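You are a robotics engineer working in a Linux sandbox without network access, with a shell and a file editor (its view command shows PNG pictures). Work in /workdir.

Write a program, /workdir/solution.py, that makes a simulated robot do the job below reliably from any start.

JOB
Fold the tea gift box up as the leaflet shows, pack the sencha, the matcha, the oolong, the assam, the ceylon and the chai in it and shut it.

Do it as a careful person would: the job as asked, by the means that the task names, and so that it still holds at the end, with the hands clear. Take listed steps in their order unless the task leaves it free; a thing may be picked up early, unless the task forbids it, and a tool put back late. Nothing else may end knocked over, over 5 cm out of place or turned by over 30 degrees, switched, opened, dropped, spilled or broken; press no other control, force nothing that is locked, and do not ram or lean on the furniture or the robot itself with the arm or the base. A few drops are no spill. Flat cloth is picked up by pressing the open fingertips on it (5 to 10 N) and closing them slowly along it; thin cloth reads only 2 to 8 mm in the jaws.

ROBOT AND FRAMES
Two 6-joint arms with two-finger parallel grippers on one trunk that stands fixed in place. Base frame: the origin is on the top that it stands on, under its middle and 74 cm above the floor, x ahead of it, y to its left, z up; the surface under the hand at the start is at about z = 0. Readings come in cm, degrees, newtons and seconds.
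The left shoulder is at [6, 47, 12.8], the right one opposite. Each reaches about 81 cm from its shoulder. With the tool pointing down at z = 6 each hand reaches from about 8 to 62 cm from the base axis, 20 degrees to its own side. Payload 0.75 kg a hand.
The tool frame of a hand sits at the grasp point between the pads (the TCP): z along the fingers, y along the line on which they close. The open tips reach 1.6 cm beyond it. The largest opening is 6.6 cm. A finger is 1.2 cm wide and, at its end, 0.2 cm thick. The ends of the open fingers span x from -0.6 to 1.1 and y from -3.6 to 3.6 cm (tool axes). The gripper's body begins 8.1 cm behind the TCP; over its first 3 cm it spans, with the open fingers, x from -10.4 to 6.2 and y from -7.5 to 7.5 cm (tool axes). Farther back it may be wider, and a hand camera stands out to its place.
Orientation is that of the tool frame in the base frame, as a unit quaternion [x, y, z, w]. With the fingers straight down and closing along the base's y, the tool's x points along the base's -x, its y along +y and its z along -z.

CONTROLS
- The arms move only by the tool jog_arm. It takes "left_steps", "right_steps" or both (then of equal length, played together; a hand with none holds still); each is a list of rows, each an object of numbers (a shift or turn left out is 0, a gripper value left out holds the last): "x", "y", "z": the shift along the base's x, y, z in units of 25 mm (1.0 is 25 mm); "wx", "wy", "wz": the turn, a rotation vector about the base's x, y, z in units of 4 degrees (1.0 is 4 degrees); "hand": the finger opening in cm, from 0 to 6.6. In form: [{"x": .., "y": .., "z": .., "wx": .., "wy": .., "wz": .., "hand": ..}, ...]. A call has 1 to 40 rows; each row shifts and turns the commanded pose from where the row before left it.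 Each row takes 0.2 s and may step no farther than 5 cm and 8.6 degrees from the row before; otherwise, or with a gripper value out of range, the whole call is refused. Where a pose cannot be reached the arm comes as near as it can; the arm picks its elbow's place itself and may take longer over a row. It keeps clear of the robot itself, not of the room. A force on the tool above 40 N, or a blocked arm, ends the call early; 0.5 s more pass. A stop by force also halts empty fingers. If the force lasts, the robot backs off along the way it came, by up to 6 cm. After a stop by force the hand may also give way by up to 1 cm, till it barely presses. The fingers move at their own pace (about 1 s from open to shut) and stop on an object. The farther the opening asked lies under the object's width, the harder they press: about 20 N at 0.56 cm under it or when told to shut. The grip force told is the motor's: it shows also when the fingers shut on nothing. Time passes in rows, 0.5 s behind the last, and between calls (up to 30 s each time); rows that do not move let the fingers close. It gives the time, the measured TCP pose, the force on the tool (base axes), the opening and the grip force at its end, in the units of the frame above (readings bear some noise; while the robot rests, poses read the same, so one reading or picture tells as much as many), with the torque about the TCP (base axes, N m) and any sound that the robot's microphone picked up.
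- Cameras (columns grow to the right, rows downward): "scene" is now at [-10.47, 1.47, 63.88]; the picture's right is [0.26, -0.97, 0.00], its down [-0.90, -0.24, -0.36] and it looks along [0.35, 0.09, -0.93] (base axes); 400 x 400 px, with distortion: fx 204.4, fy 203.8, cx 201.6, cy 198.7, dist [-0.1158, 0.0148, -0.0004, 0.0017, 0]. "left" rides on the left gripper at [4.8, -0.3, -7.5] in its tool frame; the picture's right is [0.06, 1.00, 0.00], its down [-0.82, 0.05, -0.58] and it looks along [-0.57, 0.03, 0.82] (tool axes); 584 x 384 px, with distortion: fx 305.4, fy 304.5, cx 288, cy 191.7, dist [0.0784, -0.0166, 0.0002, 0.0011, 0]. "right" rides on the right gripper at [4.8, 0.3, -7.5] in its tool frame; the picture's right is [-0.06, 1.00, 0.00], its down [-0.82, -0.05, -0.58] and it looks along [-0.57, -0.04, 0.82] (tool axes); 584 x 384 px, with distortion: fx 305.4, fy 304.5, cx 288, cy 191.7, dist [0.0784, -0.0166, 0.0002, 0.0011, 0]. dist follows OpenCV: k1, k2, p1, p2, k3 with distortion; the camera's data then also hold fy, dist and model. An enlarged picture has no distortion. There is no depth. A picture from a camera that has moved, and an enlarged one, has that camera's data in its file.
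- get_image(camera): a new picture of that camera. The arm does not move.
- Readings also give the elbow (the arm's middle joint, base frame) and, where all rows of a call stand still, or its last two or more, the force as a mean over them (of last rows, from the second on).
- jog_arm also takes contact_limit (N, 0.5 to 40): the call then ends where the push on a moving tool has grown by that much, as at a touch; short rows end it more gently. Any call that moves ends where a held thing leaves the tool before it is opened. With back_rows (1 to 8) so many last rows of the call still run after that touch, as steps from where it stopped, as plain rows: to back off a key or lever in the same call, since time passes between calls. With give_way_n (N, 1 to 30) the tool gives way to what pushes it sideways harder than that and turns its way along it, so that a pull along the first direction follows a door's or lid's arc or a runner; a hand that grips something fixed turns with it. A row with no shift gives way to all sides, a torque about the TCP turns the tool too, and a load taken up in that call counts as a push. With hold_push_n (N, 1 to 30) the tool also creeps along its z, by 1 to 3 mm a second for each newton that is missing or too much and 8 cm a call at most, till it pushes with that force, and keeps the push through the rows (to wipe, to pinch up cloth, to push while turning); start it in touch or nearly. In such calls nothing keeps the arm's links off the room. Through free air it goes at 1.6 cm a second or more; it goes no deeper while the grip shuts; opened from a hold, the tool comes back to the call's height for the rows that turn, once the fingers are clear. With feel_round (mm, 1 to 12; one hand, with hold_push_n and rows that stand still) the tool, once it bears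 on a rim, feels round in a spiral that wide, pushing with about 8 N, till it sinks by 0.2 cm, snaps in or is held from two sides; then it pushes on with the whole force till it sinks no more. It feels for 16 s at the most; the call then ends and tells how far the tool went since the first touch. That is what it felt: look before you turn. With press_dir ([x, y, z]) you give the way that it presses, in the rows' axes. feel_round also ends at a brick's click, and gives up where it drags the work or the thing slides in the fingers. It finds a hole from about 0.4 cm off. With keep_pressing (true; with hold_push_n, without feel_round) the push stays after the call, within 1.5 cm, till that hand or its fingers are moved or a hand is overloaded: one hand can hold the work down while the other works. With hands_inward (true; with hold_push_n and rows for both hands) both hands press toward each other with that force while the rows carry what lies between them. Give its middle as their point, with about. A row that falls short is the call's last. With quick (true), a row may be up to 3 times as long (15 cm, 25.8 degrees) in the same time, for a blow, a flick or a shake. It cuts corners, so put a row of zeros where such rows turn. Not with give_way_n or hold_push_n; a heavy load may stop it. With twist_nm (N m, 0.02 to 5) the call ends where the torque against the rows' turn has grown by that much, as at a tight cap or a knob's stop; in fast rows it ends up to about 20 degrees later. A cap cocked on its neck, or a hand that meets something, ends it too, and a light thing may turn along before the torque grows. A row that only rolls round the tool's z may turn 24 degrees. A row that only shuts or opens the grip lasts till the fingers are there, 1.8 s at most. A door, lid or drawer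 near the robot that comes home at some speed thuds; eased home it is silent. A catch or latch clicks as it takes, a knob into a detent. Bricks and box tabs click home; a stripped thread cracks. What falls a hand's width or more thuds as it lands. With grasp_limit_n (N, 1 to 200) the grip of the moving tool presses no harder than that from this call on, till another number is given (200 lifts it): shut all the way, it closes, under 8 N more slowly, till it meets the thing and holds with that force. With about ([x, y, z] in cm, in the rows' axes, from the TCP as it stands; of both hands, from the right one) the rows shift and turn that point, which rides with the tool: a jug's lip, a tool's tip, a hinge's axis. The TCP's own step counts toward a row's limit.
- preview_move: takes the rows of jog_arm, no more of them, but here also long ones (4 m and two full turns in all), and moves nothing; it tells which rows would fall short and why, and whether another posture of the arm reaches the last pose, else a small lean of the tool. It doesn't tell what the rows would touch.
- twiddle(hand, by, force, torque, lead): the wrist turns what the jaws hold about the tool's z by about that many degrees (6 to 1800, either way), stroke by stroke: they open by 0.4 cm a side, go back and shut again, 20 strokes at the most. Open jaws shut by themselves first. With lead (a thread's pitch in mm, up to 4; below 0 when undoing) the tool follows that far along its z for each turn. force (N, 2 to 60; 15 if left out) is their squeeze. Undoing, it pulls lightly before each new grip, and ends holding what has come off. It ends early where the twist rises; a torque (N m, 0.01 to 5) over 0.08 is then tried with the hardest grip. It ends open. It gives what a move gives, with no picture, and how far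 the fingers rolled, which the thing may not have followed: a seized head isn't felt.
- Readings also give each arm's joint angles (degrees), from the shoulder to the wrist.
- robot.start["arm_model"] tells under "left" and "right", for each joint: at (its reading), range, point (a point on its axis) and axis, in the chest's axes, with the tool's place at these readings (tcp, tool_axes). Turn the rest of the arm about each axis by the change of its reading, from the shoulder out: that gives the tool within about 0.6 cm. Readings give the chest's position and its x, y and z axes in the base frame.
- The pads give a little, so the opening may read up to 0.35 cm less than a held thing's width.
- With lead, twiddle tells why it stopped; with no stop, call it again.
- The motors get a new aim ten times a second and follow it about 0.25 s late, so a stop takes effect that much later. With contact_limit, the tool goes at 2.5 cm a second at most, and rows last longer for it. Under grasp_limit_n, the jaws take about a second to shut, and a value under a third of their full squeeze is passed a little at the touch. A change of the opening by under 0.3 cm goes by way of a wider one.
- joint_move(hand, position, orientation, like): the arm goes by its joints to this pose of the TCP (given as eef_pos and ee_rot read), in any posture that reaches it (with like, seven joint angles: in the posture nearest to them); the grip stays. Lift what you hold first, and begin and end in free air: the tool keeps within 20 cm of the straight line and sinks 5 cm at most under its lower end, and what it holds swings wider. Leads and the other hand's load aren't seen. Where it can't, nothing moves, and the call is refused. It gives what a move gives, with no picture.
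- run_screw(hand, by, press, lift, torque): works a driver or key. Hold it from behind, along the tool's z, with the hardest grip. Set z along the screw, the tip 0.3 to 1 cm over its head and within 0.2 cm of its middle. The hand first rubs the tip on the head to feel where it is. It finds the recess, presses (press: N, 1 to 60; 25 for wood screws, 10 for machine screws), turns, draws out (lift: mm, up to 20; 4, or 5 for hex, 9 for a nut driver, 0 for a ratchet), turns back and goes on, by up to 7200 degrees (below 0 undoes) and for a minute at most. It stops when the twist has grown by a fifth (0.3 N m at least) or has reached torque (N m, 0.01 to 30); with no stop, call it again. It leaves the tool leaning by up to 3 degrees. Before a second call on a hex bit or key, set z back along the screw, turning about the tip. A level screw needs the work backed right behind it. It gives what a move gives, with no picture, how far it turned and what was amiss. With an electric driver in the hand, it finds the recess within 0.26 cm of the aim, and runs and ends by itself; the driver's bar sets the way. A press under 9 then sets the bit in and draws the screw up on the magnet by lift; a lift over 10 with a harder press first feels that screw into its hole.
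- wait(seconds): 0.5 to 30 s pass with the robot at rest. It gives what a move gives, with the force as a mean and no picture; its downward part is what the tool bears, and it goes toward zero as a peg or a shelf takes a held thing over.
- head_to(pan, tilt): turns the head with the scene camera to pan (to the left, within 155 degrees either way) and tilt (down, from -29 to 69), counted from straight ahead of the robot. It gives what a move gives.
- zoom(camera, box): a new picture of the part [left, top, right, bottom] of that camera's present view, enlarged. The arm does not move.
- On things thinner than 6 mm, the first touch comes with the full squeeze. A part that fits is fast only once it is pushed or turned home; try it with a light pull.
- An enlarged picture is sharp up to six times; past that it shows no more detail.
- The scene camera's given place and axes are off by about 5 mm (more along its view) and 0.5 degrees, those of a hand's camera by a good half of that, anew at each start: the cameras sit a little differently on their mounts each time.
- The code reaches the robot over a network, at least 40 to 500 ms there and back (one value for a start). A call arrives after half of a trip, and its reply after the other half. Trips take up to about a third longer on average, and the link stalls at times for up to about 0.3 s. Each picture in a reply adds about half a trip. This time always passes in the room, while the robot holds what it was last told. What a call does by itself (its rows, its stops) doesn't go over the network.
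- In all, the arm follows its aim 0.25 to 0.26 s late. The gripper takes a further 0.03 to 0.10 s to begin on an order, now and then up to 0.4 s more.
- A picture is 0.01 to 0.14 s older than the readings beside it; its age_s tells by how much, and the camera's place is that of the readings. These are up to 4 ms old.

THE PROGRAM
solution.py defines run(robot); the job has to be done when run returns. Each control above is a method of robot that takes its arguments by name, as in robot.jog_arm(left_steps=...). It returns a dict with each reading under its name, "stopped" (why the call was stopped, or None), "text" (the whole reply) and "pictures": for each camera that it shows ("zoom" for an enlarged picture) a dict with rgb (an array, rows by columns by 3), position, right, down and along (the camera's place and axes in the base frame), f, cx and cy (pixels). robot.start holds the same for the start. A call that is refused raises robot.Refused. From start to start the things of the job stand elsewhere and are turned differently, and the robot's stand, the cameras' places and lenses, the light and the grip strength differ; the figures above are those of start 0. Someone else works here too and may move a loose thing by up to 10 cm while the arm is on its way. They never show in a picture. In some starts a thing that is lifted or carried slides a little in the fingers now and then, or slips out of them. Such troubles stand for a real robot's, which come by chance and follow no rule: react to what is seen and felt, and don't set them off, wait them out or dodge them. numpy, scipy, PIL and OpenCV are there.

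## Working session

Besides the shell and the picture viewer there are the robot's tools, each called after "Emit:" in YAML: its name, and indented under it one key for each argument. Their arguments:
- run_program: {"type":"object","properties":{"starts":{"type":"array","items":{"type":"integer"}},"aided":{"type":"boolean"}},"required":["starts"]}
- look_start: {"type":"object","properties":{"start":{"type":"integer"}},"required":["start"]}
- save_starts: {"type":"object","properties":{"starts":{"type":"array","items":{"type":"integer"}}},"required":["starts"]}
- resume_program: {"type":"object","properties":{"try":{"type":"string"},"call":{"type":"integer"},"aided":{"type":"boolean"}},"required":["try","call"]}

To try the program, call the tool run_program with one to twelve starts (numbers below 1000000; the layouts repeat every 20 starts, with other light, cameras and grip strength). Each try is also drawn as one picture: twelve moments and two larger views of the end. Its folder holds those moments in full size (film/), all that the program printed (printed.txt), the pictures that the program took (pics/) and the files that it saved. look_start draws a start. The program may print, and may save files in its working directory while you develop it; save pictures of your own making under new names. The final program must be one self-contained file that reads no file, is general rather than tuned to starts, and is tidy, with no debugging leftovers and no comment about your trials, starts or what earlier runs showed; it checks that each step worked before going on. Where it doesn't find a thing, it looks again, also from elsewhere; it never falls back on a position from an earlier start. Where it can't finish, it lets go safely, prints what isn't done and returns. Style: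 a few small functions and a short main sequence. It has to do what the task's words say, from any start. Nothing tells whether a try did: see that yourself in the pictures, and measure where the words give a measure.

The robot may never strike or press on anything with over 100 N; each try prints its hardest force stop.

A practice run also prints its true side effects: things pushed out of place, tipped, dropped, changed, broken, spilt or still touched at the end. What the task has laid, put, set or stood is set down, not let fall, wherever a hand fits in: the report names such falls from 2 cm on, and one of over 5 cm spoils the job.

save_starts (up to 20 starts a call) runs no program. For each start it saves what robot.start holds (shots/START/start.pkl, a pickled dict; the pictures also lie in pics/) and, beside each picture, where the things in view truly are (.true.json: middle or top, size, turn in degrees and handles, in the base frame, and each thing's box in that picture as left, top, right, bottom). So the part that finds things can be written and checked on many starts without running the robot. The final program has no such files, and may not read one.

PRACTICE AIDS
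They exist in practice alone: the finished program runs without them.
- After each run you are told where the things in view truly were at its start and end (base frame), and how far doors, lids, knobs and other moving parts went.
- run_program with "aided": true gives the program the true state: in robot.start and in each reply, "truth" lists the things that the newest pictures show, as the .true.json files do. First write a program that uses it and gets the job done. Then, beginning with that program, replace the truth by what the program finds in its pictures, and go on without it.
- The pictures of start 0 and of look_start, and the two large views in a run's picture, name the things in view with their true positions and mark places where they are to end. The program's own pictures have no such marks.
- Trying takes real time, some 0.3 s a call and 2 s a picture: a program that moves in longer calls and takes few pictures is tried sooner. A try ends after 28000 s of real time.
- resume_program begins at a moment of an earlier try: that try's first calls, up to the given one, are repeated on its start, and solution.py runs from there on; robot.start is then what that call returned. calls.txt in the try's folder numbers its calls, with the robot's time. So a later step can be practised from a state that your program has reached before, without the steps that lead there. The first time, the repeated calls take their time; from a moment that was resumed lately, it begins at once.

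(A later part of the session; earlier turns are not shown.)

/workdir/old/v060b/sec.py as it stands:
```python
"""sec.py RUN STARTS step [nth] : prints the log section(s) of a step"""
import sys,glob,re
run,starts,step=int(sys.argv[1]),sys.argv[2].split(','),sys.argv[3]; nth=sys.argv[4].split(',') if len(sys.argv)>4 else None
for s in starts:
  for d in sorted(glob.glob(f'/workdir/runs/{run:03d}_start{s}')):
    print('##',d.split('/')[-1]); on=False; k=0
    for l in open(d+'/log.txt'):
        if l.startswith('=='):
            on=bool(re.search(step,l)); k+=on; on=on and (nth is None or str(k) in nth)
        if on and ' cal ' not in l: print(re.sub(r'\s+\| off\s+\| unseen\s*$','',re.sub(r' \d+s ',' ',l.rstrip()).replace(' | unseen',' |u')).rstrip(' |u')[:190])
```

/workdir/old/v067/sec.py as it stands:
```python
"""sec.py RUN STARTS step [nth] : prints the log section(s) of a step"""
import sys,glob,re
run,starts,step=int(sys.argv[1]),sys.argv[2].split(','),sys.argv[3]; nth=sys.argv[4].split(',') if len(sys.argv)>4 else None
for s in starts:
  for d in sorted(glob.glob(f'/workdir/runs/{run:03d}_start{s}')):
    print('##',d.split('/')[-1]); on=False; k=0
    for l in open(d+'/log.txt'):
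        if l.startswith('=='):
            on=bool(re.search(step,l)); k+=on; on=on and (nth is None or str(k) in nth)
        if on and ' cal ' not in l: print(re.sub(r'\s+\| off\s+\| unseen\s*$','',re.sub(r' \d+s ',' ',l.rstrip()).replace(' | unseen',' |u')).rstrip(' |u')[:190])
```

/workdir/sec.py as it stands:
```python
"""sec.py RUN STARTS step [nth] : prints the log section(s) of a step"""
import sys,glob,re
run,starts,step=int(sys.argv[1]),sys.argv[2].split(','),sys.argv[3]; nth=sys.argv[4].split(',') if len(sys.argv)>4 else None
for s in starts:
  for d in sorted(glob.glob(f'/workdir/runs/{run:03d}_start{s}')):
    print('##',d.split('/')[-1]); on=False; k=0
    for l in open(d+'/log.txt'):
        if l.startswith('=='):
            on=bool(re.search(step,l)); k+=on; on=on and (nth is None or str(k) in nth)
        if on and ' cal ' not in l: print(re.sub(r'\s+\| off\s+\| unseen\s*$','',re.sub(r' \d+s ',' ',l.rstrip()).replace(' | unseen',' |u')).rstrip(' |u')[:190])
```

```bash
cd /workdir; python3 sec.py 68 15,7,8,13,5,10 'lift' | grep -v "^==" | sed 's/| r .*| /| /' | cut -c1-130
```

```text
## 068_start15
#12  r 3.4,-2.6,0.5 e -0.1,-0.0,0.2 F -1,-3,25 | l 9.2,9.7,2.0 e -0.1,0.2,-0.1 F 0,-1,3
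#14  l 9.2,9.7,1.3 e -0.1,0.1,0.3 F -3,8,22
#15  l 8.0,8.0,1.7 e -1.0,-1.0,0.4 F -3,4,2
#16  l 4.4,6.3,4.0 e -2.4,-1.3,0.1 F 3,-5,-4
#17  l 11.1,12.8,2.9 e 0.1,-0.2,0.3 F -4,3,1 w3.2
#18 look q0.68  | off x=-0.1 LBE=-2
#19  l 9.2,9.5,2.2 e -0.1,-0.1,0.0 F 1,0,3
#21  l 9.1,9.5,1.2 e -0.1,0.0,0.2 F 1,3,12 | y=7.1
#22  l 7.9,8.0,1.7 e -1.1,-1.0,0.4 F -2,3,2
#23  l 4.3,6.3,3.9 e -2.5,-1.3,0.0 F 2,-4,-3
#24  l 11.0,12.8,2.8 e 0.0,-0.2,0.2 F -4,3,1 w3.2
#25 look q0.69  | off x=-0.1 LBE=-2
#26  l 9.1,9.6,2.1 e -0.2,0.0,0.0 F 1,-1,2
#28  l 9.0,9.6,1.2 e -0.2,0.1,0.2 F -1,5,15
#29  l 8.0,8.2,1.6 e -0.9,-0.9,0.3 F -2,4,2
#30  l 4.6,6.4,4.0 e -2.4,-1.4,0.0 F 3,-4,-4
#31  l 11.0,12.9,2.7 e 0.0,-0.1,0.1 F -3,2,1 w3.2
#32 look q0.69  | off x=-0.1
!! wedge_side left: the left back ear panel won't fold
#39  r 3.5,-2.6,0.5 e -0.0,-0.0,0.2 F -2,-7,32 | l 9.2,9.6,1.6 e -0.1,-0.0,-0.6 F 1,-1,3 | y=6.2 yaw=10
#41  l 9.1,9.5,1.2 e -0.1,-0.0,0.2 F -2,9,26
#42  l 9.2,9.1,1.2 e 0.2,0.1,-0.1 F -1,24,18
#43  l 8.4,8.5,4.2 e 0.5,-0.2,-0.3 F 11,14,4 | LBE=30 LS=14
#44  l 11.1,13.0,2.3 e 0.1,-0.0,-0.4 F -2,2,1 w3.2 | LBE=10 LS=1
#45 look q0.68  | off
#46  l 10.9,13.1,2.3 e -0.1,0.1,-0.4 F -4,2,1 w3.2
#48  l 6.5,10.7,1.3 e 1.5,0.0,0.0 F 12,3,6 w3.2 | LBE=26 LS=4
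#49  l 1.2,7.4,3.6 e 0.4,0.3,-0.5 F 1,8,0 w3.3 | x=16.2 yaw=13 LS=91 LBE=12
#50  l 2.4,9.7,8.2 e -0.0,-0.0,-0.3 F -0,-1,-4 w3.2 | LS=49
#51 look q0.64  | off
## 068_start7
#12  r 3.4,-2.6,0.4 e -0.1,-0.0,0.1 F 2,2,24 | l 9.3,9.7,2.0 e 0.0,0.1,-0.1 F 1,-1,2
#14  l 9.2,9.7,1.3 e -0.0,0.1,0.2 F -1,5,14
#15  l 7.9,8.2,1.7 e -1.1,-0.8,0.4 F -2,4,1
#16  l 4.1,6.6,3.9 e -2.7,-1.3,-0.0 F 4,-5,-4
#17  l 11.1,13.0,2.7 e 0.1,-0.0,0.0 F -4,3,2 w3.2
#18 look q0.69  | off
#19  l 9.2,9.5,2.1 e -0.1,-0.1,0.0 F 0,-0,3
#21  l 9.2,9.5,1.2 e -0.1,-0.1,0.2 F -0,2,14
#22  l 9.0,9.1,1.3 e 0.0,0.0,0.1 F 2,14,1
#23  l 4.8,7.3,4.3 e -2.9,-1.4,-0.2 F 0,-1,-5 | y=5.5 LBE=3
#24  l 11.1,12.9,2.9 e 0.1,-0.1,0.3 F -4,2,1 w3.2
#25 look q0.69  | off
#26  l 9.2,9.5,2.0 e -0.1,-0.1,-0.1 F 0,-0,2
#28  l 9.2,9.4,1.2 e -0.1,-0.1,0.2 F 1,4,16
#29  l 9.0,9.1,1.2 e 0.0,0.0,-0.0 F 0,14,2 | LBE=2
#30  l 7.8,8.7,4.4 e 0.0,-0.1,-0.0 F 5,8,0 | LBE=45 LS=8
#31  l 10.9,12.8,2.8 e -0.1,-0.2,0.2 F -5,3,1 w3.2 | LBE=20 LS=2
#32 look q0.70  | off LBE=-4
#33  l 11.0,12.8,2.8 e 0.0,-0.2,0.2 F -3,1,1 w3.2
#35  l 6.1,10.9,1.3 e 1.1,0.2,0.1 F 9,-0,1 w3.2 | LBE=34
#36  l 2.7,7.4,4.2 e 1.9,0.4,-0.0 F 6,9,-0 w3.3 | x=15.2 y=4.9 yaw=16 LBE=39 LS=89
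#37  l 2.5,9.7,8.5 e 0.1,0.0,0.1 F 1,-1,-4 w3.2 | LBE=21 LS=48
#38 look q0.69  | off
## 068_start8
#12  r 3.2,-2.6,0.5 e -0.3,0.0,0.2 F 1,-2,26 | l 9.2,9.8,1.8 e -0.1,0.2,-0.3 F 1,-1,2
#14  l 9.2,9.6,1.2 e -0.1,0.1,0.2 F -1,5,14
#15  l 7.7,8.0,1.7 e -1.3,-1.0,0.5 F -2,3,2
#16  l 3.5,6.5,3.3 e -3.1,-1.2,-0.5 F 3,-5,-3
#17  l 11.2,13.0,2.7 e 0.2,-0.0,0.1 F -4,2,2 w3.2
#18 look q0.67  | off LBE=-2
#19  l 8.9,9.5,2.2 e -0.3,-0.1,0.1 F 0,-0,2
#21  l 9.0,9.5,1.2 e -0.3,-0.0,0.2 F -2,9,19
#22  l 8.9,9.1,1.3 e -0.0,0.1,0.1 F 2,12,2
#23  l 4.7,7.0,4.3 e -3.1,-1.7,-0.1 F 3,-5,-3 | LBE=4 LS=2
#24  l 11.0,12.8,2.8 e 0.0,-0.2,0.2 F -4,3,2 w3.2
#25 look q0.68  | off
#26  l 9.1,9.6,1.8 e -0.2,-0.0,-0.3 F 0,-1,3
#28  l 9.1,9.5,1.2 e -0.1,-0.0,0.1 F -1,5,18
#29  l 8.8,9.1,1.2 e -0.2,0.0,-0.1 F -1,16,3 | LBE=2
#30  l 6.7,8.2,4.0 e -1.0,-0.5,-0.2 F 3,0,-2 | LBE=66 LS=9
#31  l 11.0,12.9,2.6 e 0.0,-0.1,0.0 F -4,2,2 w3.2 | LBE=32 LS=4
#32 look BAD q0.68  | off LBE=-13
#33  l 11.0,12.8,2.7 e 0.0,-0.2,0.0 F -3,2,1 w3.2
#35  l 6.0,10.8,1.3 e 1.0,0.1,0.1 F 10,-1,3 w3.2 | LBE=34
#36  l 2.8,7.5,4.0 e 2.1,0.5,-0.2 F 7,8,-0 w3.3 | x=15.8 y=5.0 yaw=13 LBE=41 LS=89
#37  l 2.3,9.8,8.4 e -0.1,0.0,-0.1 F 1,-1,-4 w3.2 | LBE=32 LS=48
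#38 look BAD q0.70  | off yaw=-1 LBE=-13 LS=-2
## 068_start13
#12  r 3.7,-2.8,0.5 e 0.2,-0.2,0.2 F 2,1,27 | l 9.2,9.6,2.0 e -0.0,0.0,-0.1 F -0,-2,2
#14  l 9.2,9.5,1.2 e -0.0,-0.0,0.2 F -2,3,10
#15  l 9.1,9.0,1.4 e 0.1,-0.0,0.2 F 0,12,1
#16  l 3.8,6.3,3.9 e -3.9,-2.3,-0.7 F 3,-5,-2 | x=16.3 LBE=4
#17  l 11.0,12.9,2.6 e 0.0,-0.1,0.0 F -4,1,2 w3.2
#18 look q0.65  | off
#19  l 9.1,9.5,2.1 e -0.1,-0.0,-0.0 F 1,0,3
#21  l 9.2,9.6,1.1 e -0.1,0.1,0.1 F 0,3,11
#22  l 8.9,9.1,1.2 e -0.1,0.1,0.0 F -3,15,2
#23  l 6.7,8.3,4.0 e -1.1,-0.5,-0.3 F 7,1,2 | LBE=66 LS=8
#24  l 11.0,13.0,2.7 e -0.0,0.0,0.0 F -6,3,2 w3.2 | LBE=32 LS=3
#25 look BAD q0.64  | off LBE=-10
#26  l 11.1,12.9,2.6 e 0.1,-0.1,-0.0 F -3,1,1 w3.2
#28  l 5.9,11.0,1.3 e 0.9,0.3,0.1 F 9,-1,-1 w3.2 | LBE=34
#29  l 1.6,7.3,4.1 e 0.8,0.3,-0.1 F -2,7,-0 w3.3 | x=15.1 y=4.4 yaw=1 LBE=32 LS=90
#30  l 2.5,9.7,8.5 e 0.1,0.0,0.1 F 0,-0,-4 w3.2 | LS=48
#31 look BAD q0.66  | off LBE=-16 LS=-1
## 068_start5
#12  r 3.7,-2.8,0.5 e 0.2,-0.2,0.2 F -1,-2,22 | l 9.3,9.6,2.0 e 0.0,0.0,-0.2 F 0,0,2
#13  r 3.7,-2.8,0.5 e 0.2,-0.2,0.2 F 1,0,26
#15  l 9.2,9.6,1.2 e -0.1,0.1,0.2 F -1,4,13
#16  l 9.1,9.0,1.4 e 0.1,-0.0,0.2 F 2,11,1
#17  l 4.4,6.8,4.2 e -3.4,-1.9,-0.4 F 3,-4,-4 | LBE=5 LS=3
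#18  l 11.2,12.8,2.7 e 0.2,-0.2,0.0 F -4,2,2 w3.2
#19 look q0.65  | off LBE=-3
#20  l 8.9,9.6,2.1 e -0.4,0.1,0.0 F -0,-1,3
#22  l 8.9,9.6,1.1 e -0.3,0.1,0.1 F -1,3,11
#23  l 8.8,9.1,1.2 e -0.1,0.0,0.0 F -2,14,0 | LBE=4
#24  l 4.6,7.1,3.9 e -3.0,-1.6,-0.4 F 5,-5,-2 | x=16.3 y=7.3 LBE=102 LS=5
#25  l 11.0,12.9,2.8 e 0.0,-0.1,0.1 F -4,2,1 w3.2 | LBE=44
#26 look BAD q0.65  | off yaw=1 LBE=-16
#27  l 11.0,13.0,2.6 e -0.0,-0.0,-0.0 F 4,-1,-2 w3.2
#29  l 5.9,10.8,1.3 e 0.9,0.1,0.1 F 11,-3,-4 w3.2 | LBE=133
#30  l 2.5,7.7,4.1 e 1.7,0.7,-0.1 F 6,8,-1 w3.3 | x=15.0 y=6.7 yaw=7 LBE=76 LS=82
#31  l 2.5,9.8,8.5 e 0.1,0.1,0.0 F 0,-2,-5 w3.2 | LS=43
#32 look q0.62  | off LBE=-1
## 068_start10
#12  r 3.6,-2.8,0.4 e 0.1,-0.2,0.1 F 2,5,22 | l 9.2,9.9,1.6 e -0.1,0.4,-0.5 F 1,0,2
#13  r 3.6,-2.8,0.3 e 0.1,-0.2,0.0 F 3,7,24
#15  l 9.1,10.0,1.2 e -0.1,0.5,0.1 F -5,10,24
#16  l 8.9,9.1,1.2 e -0.1,0.1,-0.0 F 0,11,3
#17  l 4.7,7.0,3.9 e -3.0,-1.8,-0.4 F 3,-4,-1 | x=16.3 y=7.7 LBE=6
#18  l 11.1,13.1,2.6 e 0.1,0.1,-0.0 F -4,2,1 w3.2
#19 look q0.65  | off
#20  l 10.9,13.0,2.3 e -0.1,-0.0,-0.3 F 6,-2,-3 w3.2
#22  l 5.9,11.0,1.3 e 0.9,0.3,0.1 F 9,-2,-2 w3.2 | LBE=26 LS=5
#23  l 1.1,7.4,3.9 e 0.4,0.4,-0.3 F -1,7,-0 w3.2 | x=15.8 y=7.5 yaw=4 LS=85 LBE=11
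#24  l 2.5,9.9,8.5 e 0.1,0.2,-0.0 F 0,-2,-4 w3.2 | LS=46
#25 look q0.59  | off LS=-3
```

```bash
cd /workdir; ls old; for v in old/v06[0-5]; do [ -f $v/job.py ] && { echo $v; sed -n '/^def lift_ear/,/^def wedge/p' $v/job.py | sed -n 9,22p; }; done 2>/dev/null | tail -32; python3 sec.py 63 0,1,11,13,14,17,19,2,4,6,9 'lift' | grep -v "^==" | sed 's/| r .*| /| /' | grep -v "w3.2$" | grep -v "  r 3" | cut -c1-110; python3 sec.py 63 15 'lift' 1,2| cut -c1-130
```

```text
an1.py
an10.py
an11.py
an12.py
an1j.py
an2.py
an3.py
an4.py
an5.py
an6.py
an7.py
an8.py
an9.py
arm.py
dbg.py
e1.py
e10.py
e11.py
e2.py
e3.py
e4.py
e5.py
e6.py
e7.py
e8.py
e9.py
job_v1.py
kin.py
lib.py
v059
v060
v060b
v061
v065
v067
vis.py


old/v061
    floor = st.frame()
    pin_floor(st, OTHER[hand], {hand: st.over(hand, at(carry(floor, edge + 0.5 * out + UP)), width=OPEN)})
    st.calibrate(hand)
    st.move({hand: [Leg(at(carry(floor, edge + 0.45 * out + 0.05 * UP)), step=0.3),
                    Leg(at(carry(floor, edge - 0.1 * out)), -floor[:3, :3] @ out * 8, 0.3)]})
    touch = carry(np.linalg.inv(floor), st.arms[hand].tip(s * OPEN / 2))
    frames = [st.frame(ear, **{side: a, ear: b}) for a, b in ((0, 0), (6, 16), (7, 30), (7, 42))]
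    force = 23 if st.box[ear] < 3 else 12
    st.move({hand: [Leg(at(carry(f, touch + 0.2 * UP) - 0.2 * UP), -force * f[:3, :3] @ out, 0.25) for f in frames]})
    st.move({hand: [Leg(pose(floor[:3, :3] @ out * 1.5) @ st.arms[hand].goal, step=0.5),
                    Leg(beside_ear(st, hand), width=FORK)]}, free=True)
    st.box[ear] = 15


old/v065
    floor = st.frame()
    pin_floor(st, OTHER[hand], {hand: st.over(hand, at(carry(floor, edge + 0.5 * out + UP)), width=OPEN)})
    st.calibrate(hand)
    st.move({hand: [Leg(at(carry(floor, edge + 0.45 * out - 0.1 * UP)), step=0.3)]})
    edge[2] = np.clip(st.arms[hand].tip(s * OPEN / 2)[2], -0.1, 0.3) + 0.05  # a tip pressed on the table would jam
    st.move({hand: [Leg(at(carry(floor, edge + 0.35 * out)), step=0.3),
                    Leg(at(carry(floor, edge - 0.1 * out)), -floor[:3, :3] @ out * 8, 0.3)]})
    touch = carry(np.linalg.inv(floor), st.arms[hand].tip(s * OPEN / 2))
    frames = [st.frame(ear, **{side: a, ear: b}) for a, b in ((0, 0), (6, 16), (7, 30), (7, 42))]
    force = 23 if st.box[ear] < 3 else 12
    st.move({hand: [Leg(at(carry(f, touch + 0.2 * UP) - 0.2 * UP), -force * f[:3, :3] @ out, 0.25) for f in frames]})
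    st.move({hand: [Leg(pose(floor[:3, :3] @ out * 1.5) @ st.arms[hand].goal, step=0.5),
                    Leg(beside_ear(st, hand), width=FORK)]}, free=True)
    st.box[ear] = 15
## 063_start0
#15  l 9.0,9.0,1.2 e 0.1,-0.0,0.1 F -1,12,4
#16  l 7.8,8.4,4.5 e -0.1,-0.3,0.1 F 13,10,6 | x=16.4 y=12.1 yaw=-1 LBE=36 LS=11
#17  l 11.2,13.0,2.7 e 0.2,0.0,0.0 F -4,1,2 w3.2 | LBE=14 LS=1
#18 look (392, 407)  | off
#21  l 5.7,11.0,1.3 e 0.7,0.3,0.1 F 10,0,-2 w3.3 | LBE=32 LS=4
#22  l 2.4,7.6,4.2 e 1.6,0.5,-0.0 F 6,7,-1 w3.4 | x=14.9 y=11.5 yaw=8 LBE=34 LS=84
#23 held l 2.4,7.6,4.2 e 1.6,0.5,-0.0 F 6,7,-1 w3.4
#24  l 2.5,9.8,8.8 e 0.1,0.1,0.3 F 0,-2,-3 w3.2 | yaw=9 LBE=16 LS=46
#25 look (305, 351)  | off yaw=-1
## 063_start1
#15  l 8.9,9.1,1.2 e -0.0,0.0,0.0 F -1,14,7
#16  l 7.8,8.3,4.4 e -0.0,-0.4,0.1 F 13,8,5 | x=16.5 y=8.8 LBE=34 LS=12
#17  l 11.0,12.9,2.6 e 0.0,-0.1,0.0 F -6,2,0 w3.2 | LBE=12 LS=0
#18 look (374, 398)  | off
#21  l 5.7,10.9,1.2 e 0.7,0.2,0.0 F 9,-1,-3 w3.2 | LBE=29 LS=6
#22  l 1.2,7.2,4.1 e 0.4,0.2,-0.0 F -1,7,-1 w3.3 | x=15.9 y=8.5 yaw=7 LS=88 LBE=14
#23 held l 1.2,7.2,4.1 e 0.4,0.2,-0.0 F -1,7,-1 w3.3
#24  l 2.5,9.7,8.6 e 0.1,-0.0,0.1 F 0,-1,-4 w3.2 | LS=48
#25 look (277, 334)  | off LBE=-2
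## 063_start11
#15  l 9.0,9.1,1.2 e -0.0,0.0,0.0 F -2,12,5
#16  l 7.7,8.6,4.1 e -0.2,-0.1,-0.2 F 15,9,7 | x=17.2 yaw=-7 LBE=34 LS=9
#17  l 11.0,13.1,2.8 e -0.0,0.1,0.1 F -5,3,1 w3.2 | LBE=12 LS=0
#18 look (366, 391)  | off
#21  l 5.9,11.0,1.3 e 0.9,0.3,0.1 F 10,-2,-2 w3.2 | LBE=28 LS=4
#22  l 1.4,7.4,3.8 e 0.6,0.3,-0.4 F -0,5,-1 w3.3 | x=16.4 y=3.4 yaw=-3 LS=86 LBE=13
#23 held l 1.4,7.4,3.8 e 0.6,0.3,-0.4 F -0,5,-1 w3.3
#24  l 2.5,9.7,8.5 e 0.0,-0.0,0.0 F -0,-1,-4 w3.2 | LS=46
#25 look (283, 332)  | off
## 063_start13
#14  l 9.1,9.1,1.2 e 0.1,0.0,0.1 F -3,16,4
#15  l 3.9,6.3,3.9 e -4.0,-2.4,-0.5 F 3,-3,-1 | x=16.3 yaw=-6 LBE=8
#17 look (356, 396)  | off
#20  l 5.9,11.1,1.3 e 0.9,0.4,0.1 F 9,-0,1 w3.2 | LBE=24 LS=5
#21  l 1.2,7.5,3.9 e 0.4,0.4,-0.3 F -2,7,-1 w3.3 | LS=84 LBE=10
#22 held l 1.2,7.5,3.9 e 0.4,0.4,-0.3 F -2,7,-1 w3.3
#23  l 2.3,9.8,8.6 e -0.1,0.1,0.1 F -0,-1,-4 w3.2 | LS=46
#24 look (302, 366)  | off LBE=-2
## 063_start14
#15  l 9.0,9.1,1.2 e 0.1,0.0,0.1 F -2,13,8
#16  l 7.8,8.4,4.5 e -0.0,-0.2,0.1 F 15,7,7 | yaw=0 LBE=35 LS=12
#17  l 11.3,12.9,2.7 e 0.3,-0.1,0.1 F -4,2,2 w3.2 | x=16.7 LBE=12 LS=0
#18 look (387, 422)  | off
#21  l 5.9,11.0,1.3 e 0.9,0.3,0.1 F 9,-1,-3 w3.3 | LBE=30 LS=4
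#22  l 2.5,7.6,4.2 e 1.7,0.6,-0.0 F 5,8,-1 w3.4 | x=15.4 y=9.1 yaw=9 LBE=33 LS=82
#23 held l 2.5,7.6,4.2 e 1.7,0.6,-0.0 F 5,8,-1 w3.4
#24  l 2.6,9.8,8.6 e 0.2,0.1,0.1 F 0,-1,-4 w3.2 | yaw=10 LBE=15 LS=44
#25 look (284, 349)  | off yaw=-1
## 063_start17
#14  l 9.0,9.1,1.2 e 0.0,0.0,0.1 F -3,18,8
#15  l 7.9,8.6,4.3 e 0.1,-0.2,-0.0 F 11,11,4 | LBE=34 LS=10
#16  l 11.1,13.0,2.8 e 0.1,0.0,0.1 F -4,3,1 w3.2 | LBE=12 LS=1
#17 look (372, 393)  | off
#20  l 6.1,10.8,1.3 e 1.1,0.1,0.1 F 9,-2,-1 w3.2 | LBE=30 LS=4
#21  l 1.1,7.3,4.0 e 0.4,0.3,-0.2 F 1,8,0 w3.3 | x=16.0 y=2.5 yaw=12 LS=90 LBE=14
#22 held l 1.1,7.3,4.0 e 0.4,0.3,-0.2 F 1,8,0 w3.3
#23  l 2.4,9.7,8.5 e -0.1,0.0,-0.0 F -1,-0,-4 w3.2 | LS=49
#24 look (261, 317)  | off
## 063_start19
#15  l 9.1,9.0,1.3 e 0.1,-0.0,0.2 F -4,15,10
#16  l 7.8,8.4,4.7 e -0.0,-0.3,0.2 F 14,7,7 | y=11.8 LBE=38 LS=10
#17  l 11.1,13.1,2.6 e 0.1,0.1,0.0 F -5,1,2 w3.2 | LBE=14 LS=0
#18 look (401, 411)  | off
#21  l 5.8,11.0,1.3 e 0.8,0.3,0.1 F 9,1,-2 w3.2 | LBE=31 LS=4
#22  l 2.3,7.5,4.2 e 1.5,0.4,-0.0 F 5,8,-1 w3.3 | x=15.5 y=11.2 yaw=9 LBE=16 LS=88
#23 held l 2.3,7.5,4.2 e 1.5,0.4,-0.0 F 5,8,-1 w3.3
#24  l 2.5,9.7,8.6 e 0.1,0.0,0.1 F -1,-1,-5 w3.2 | LS=47
#25 look (292, 344)  | off yaw=1
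## 063_start2
#15  l 9.0,9.1,1.2 e 0.0,0.0,0.0 F -2,14,13
#16  l 4.3,6.9,3.9 e -3.5,-1.8,-0.5 F 2,-4,-2 | x=16.5 y=5.1 LBE=8
#18 look (364, 391)  | off
#21  l 6.0,11.0,1.3 e 1.0,0.3,0.1 F 9,-0,0 w3.2 | LBE=26 LS=5
#22  l 1.3,7.5,3.8 e 0.6,0.4,-0.4 F -2,8,-2 w3.3 | yaw=0 LS=85 LBE=10
#23 held l 1.3,7.5,3.8 e 0.6,0.4,-0.4 F -2,8,-2 w3.3
#24  l 2.4,9.7,8.5 e -0.0,0.0,0.0 F -0,-1,-5 w3.2 | LS=45
#25 look (291, 343)  | off LBE=-2
## 063_start4
#15  l 9.2,9.6,1.1 e 0.2,0.5,-0.0 F 7,10,12
#16  l 5.1,7.2,3.8 e -2.8,-2.0,-0.6 F 5,-2,-2 | x=16.7 y=12.4 yaw=-8 LBE=7
#18 look (401, 409)  | off
#21  l 6.0,11.0,1.3 e 1.0,0.3,0.0 F 12,1,1 w3.2 | LBE=26 LS=4
#22  l 2.1,7.6,4.1 e 1.4,0.5,-0.1 F 4,5,-5 w3.3 | x=15.2 y=11.8 yaw=2 LBE=12 LS=85
#23 held l 2.1,7.6,4.1 e 1.4,0.5,-0.1 F 4,5,-5 w3.3
#24  l 2.6,9.8,8.7 e 0.2,0.1,0.2 F -0,-1,-4 w3.2 | LS=46
#25 look (328, 378)  | off
## 063_start6
#15  l 9.2,9.4,1.2 e 0.2,0.4,0.1 F -4,15,13
#16  l 7.2,8.7,4.3 e -0.7,-0.4,-0.2 F 13,7,4 | x=16.5 y=10.3 yaw=-3 LBE=35 LS=7
#17  l 11.0,13.1,2.6 e -0.0,0.1,-0.1 F -4,2,0 w3.2 | LBE=12 LS=0
#18 look (381, 403)  | off
#21  l 5.9,10.9,1.4 e 0.9,0.2,0.1 F 11,1,1 w3.2 | LBE=29 LS=4
#22  l 2.2,7.6,4.1 e 1.4,0.5,-0.1 F 3,8,-2 w3.3 | x=15.1 y=9.7 yaw=6 LBE=14 LS=86
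#23 held l 2.2,7.6,4.1 e 1.4,0.5,-0.1 F 3,8,-2 w3.3
#24  l 2.4,9.8,8.6 e 0.0,0.1,0.1 F -0,-1,-5 w3.2 | LS=46
#25 look (303, 354)  | off
## 063_start9
#15  l 9.1,9.0,1.2 e 0.1,-0.1,0.1 F -2,18,12
#16  l 7.7,8.2,4.6 e -0.2,-0.4,0.2 F 12,7,5 | x=16.2 y=7.0 yaw=4 LBE=36 LS=11
#17  l 11.0,13.0,2.8 e 0.0,0.0,0.1 F -5,2,1 w3.2 | LBE=12 LS=0
#18 look (363, 393)  | off
#21  l 6.1,10.9,1.3 e 1.1,0.2,0.1 F 10,1,0 w3.2 | LBE=29 LS=4
#22  l 1.2,7.2,4.1 e 0.5,0.1,-0.1 F -1,7,1 w3.3 | x=15.2 y=6.6 yaw=10 LS=92 LBE=14
#23 held l 1.2,7.2,4.1 e 0.5,0.1,-0.1 F -1,7,1 w3.3
#24  l 2.5,9.7,8.5 e 0.1,-0.1,0.0 F -1,-1,-4 w3.2 | LS=50
#25 look (267, 336)  | off
## 063_start15
== lift_ear left #11
#12  r 3.4,-2.6,0.4 e -0.1,-0.0,0.1 F -2,-4,23 | l 9.2,9.8,1.9 e -0.0,0.2,-0.2 F 0,-1,3
#13  r 3.4,-2.6,0.4 e -0.1,-0.0,0.1 F -0,-3,27
  STOP stopped in row 6 (left hand): the force on the tool passed its limit at 40 N (the readings are from after the stop); the co
#15  l 9.1,9.3,1.3 e 0.0,0.0,0.0 F -1,-3,1
!! lift_ear left: a move was stopped
== lift_ear left #21
#22  r 3.4,-2.5,0.5 e -0.1,0.1,0.2 F -1,-4,30 | l 8.9,9.7,1.5 e -0.3,0.1,-0.6 F -1,1,1 | y=6.0
  STOP stopped in row 6 (left hand): the force on the tool passed its limit at 40 N (the readings are from after the stop); the co
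#24  l 9.1,9.0,1.3 e 0.0,0.0,0.0 F 2,-2,3
!! lift_ear left: a move was stopped
```

```bash
cd /workdir; ls; wc -l base.py vis.py see.py find.py tins.py arm.py job.py dbg.py e2.py; cat mk.sh
```

```text
__pycache__
arm.py
base.py
cal.pkl
dbg.py
e1.py
e2.py
e3.py
e4.py
ev.py
fake.py
find.py
finger.pkl
job.py
lab.py
log.txt
mk.sh
mont.py
old
ov.py
pics
runs
sec.py
see.py
shots
solution.py
start0
summ.py
tins.py
tools.py
vis.py
vw.py
   51 base.py
  223 vis.py
  107 see.py
   21 find.py
   42 tins.py
  288 arm.py
  650 job.py
  131 dbg.py
    2 e2.py
 1515 total
#!/bin/bash
# mk.sh [-r RUN CALL] 'python statements for main(st)' : build a dev solution.py (optionally with a resumed state)
cd /workdir
if [ "$1" = "-r" ]; then R=$2; C=$3; shift 3; fi
cat base.py vis.py see.py find.py tins.py arm.py job.py dbg.py > solution.py
if [ -f "$1" ]; then cat "$1" >> solution.py; else printf 'def main(st):\n    %s\n' "$1" >> solution.py; fi
if [ -n "$R" ]; then python3 - <<PY >> solution.py
import pickle,base64,glob
d=pickle.load(open(sorted(glob.glob('/workdir/runs/$R*/snaps.pkl'),key=len)[0],'rb'))
print('STATE=',repr(($C,base64.b64encode(d[$C]).decode())))
PY
fi
python3 -m py_compile solution.py
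```

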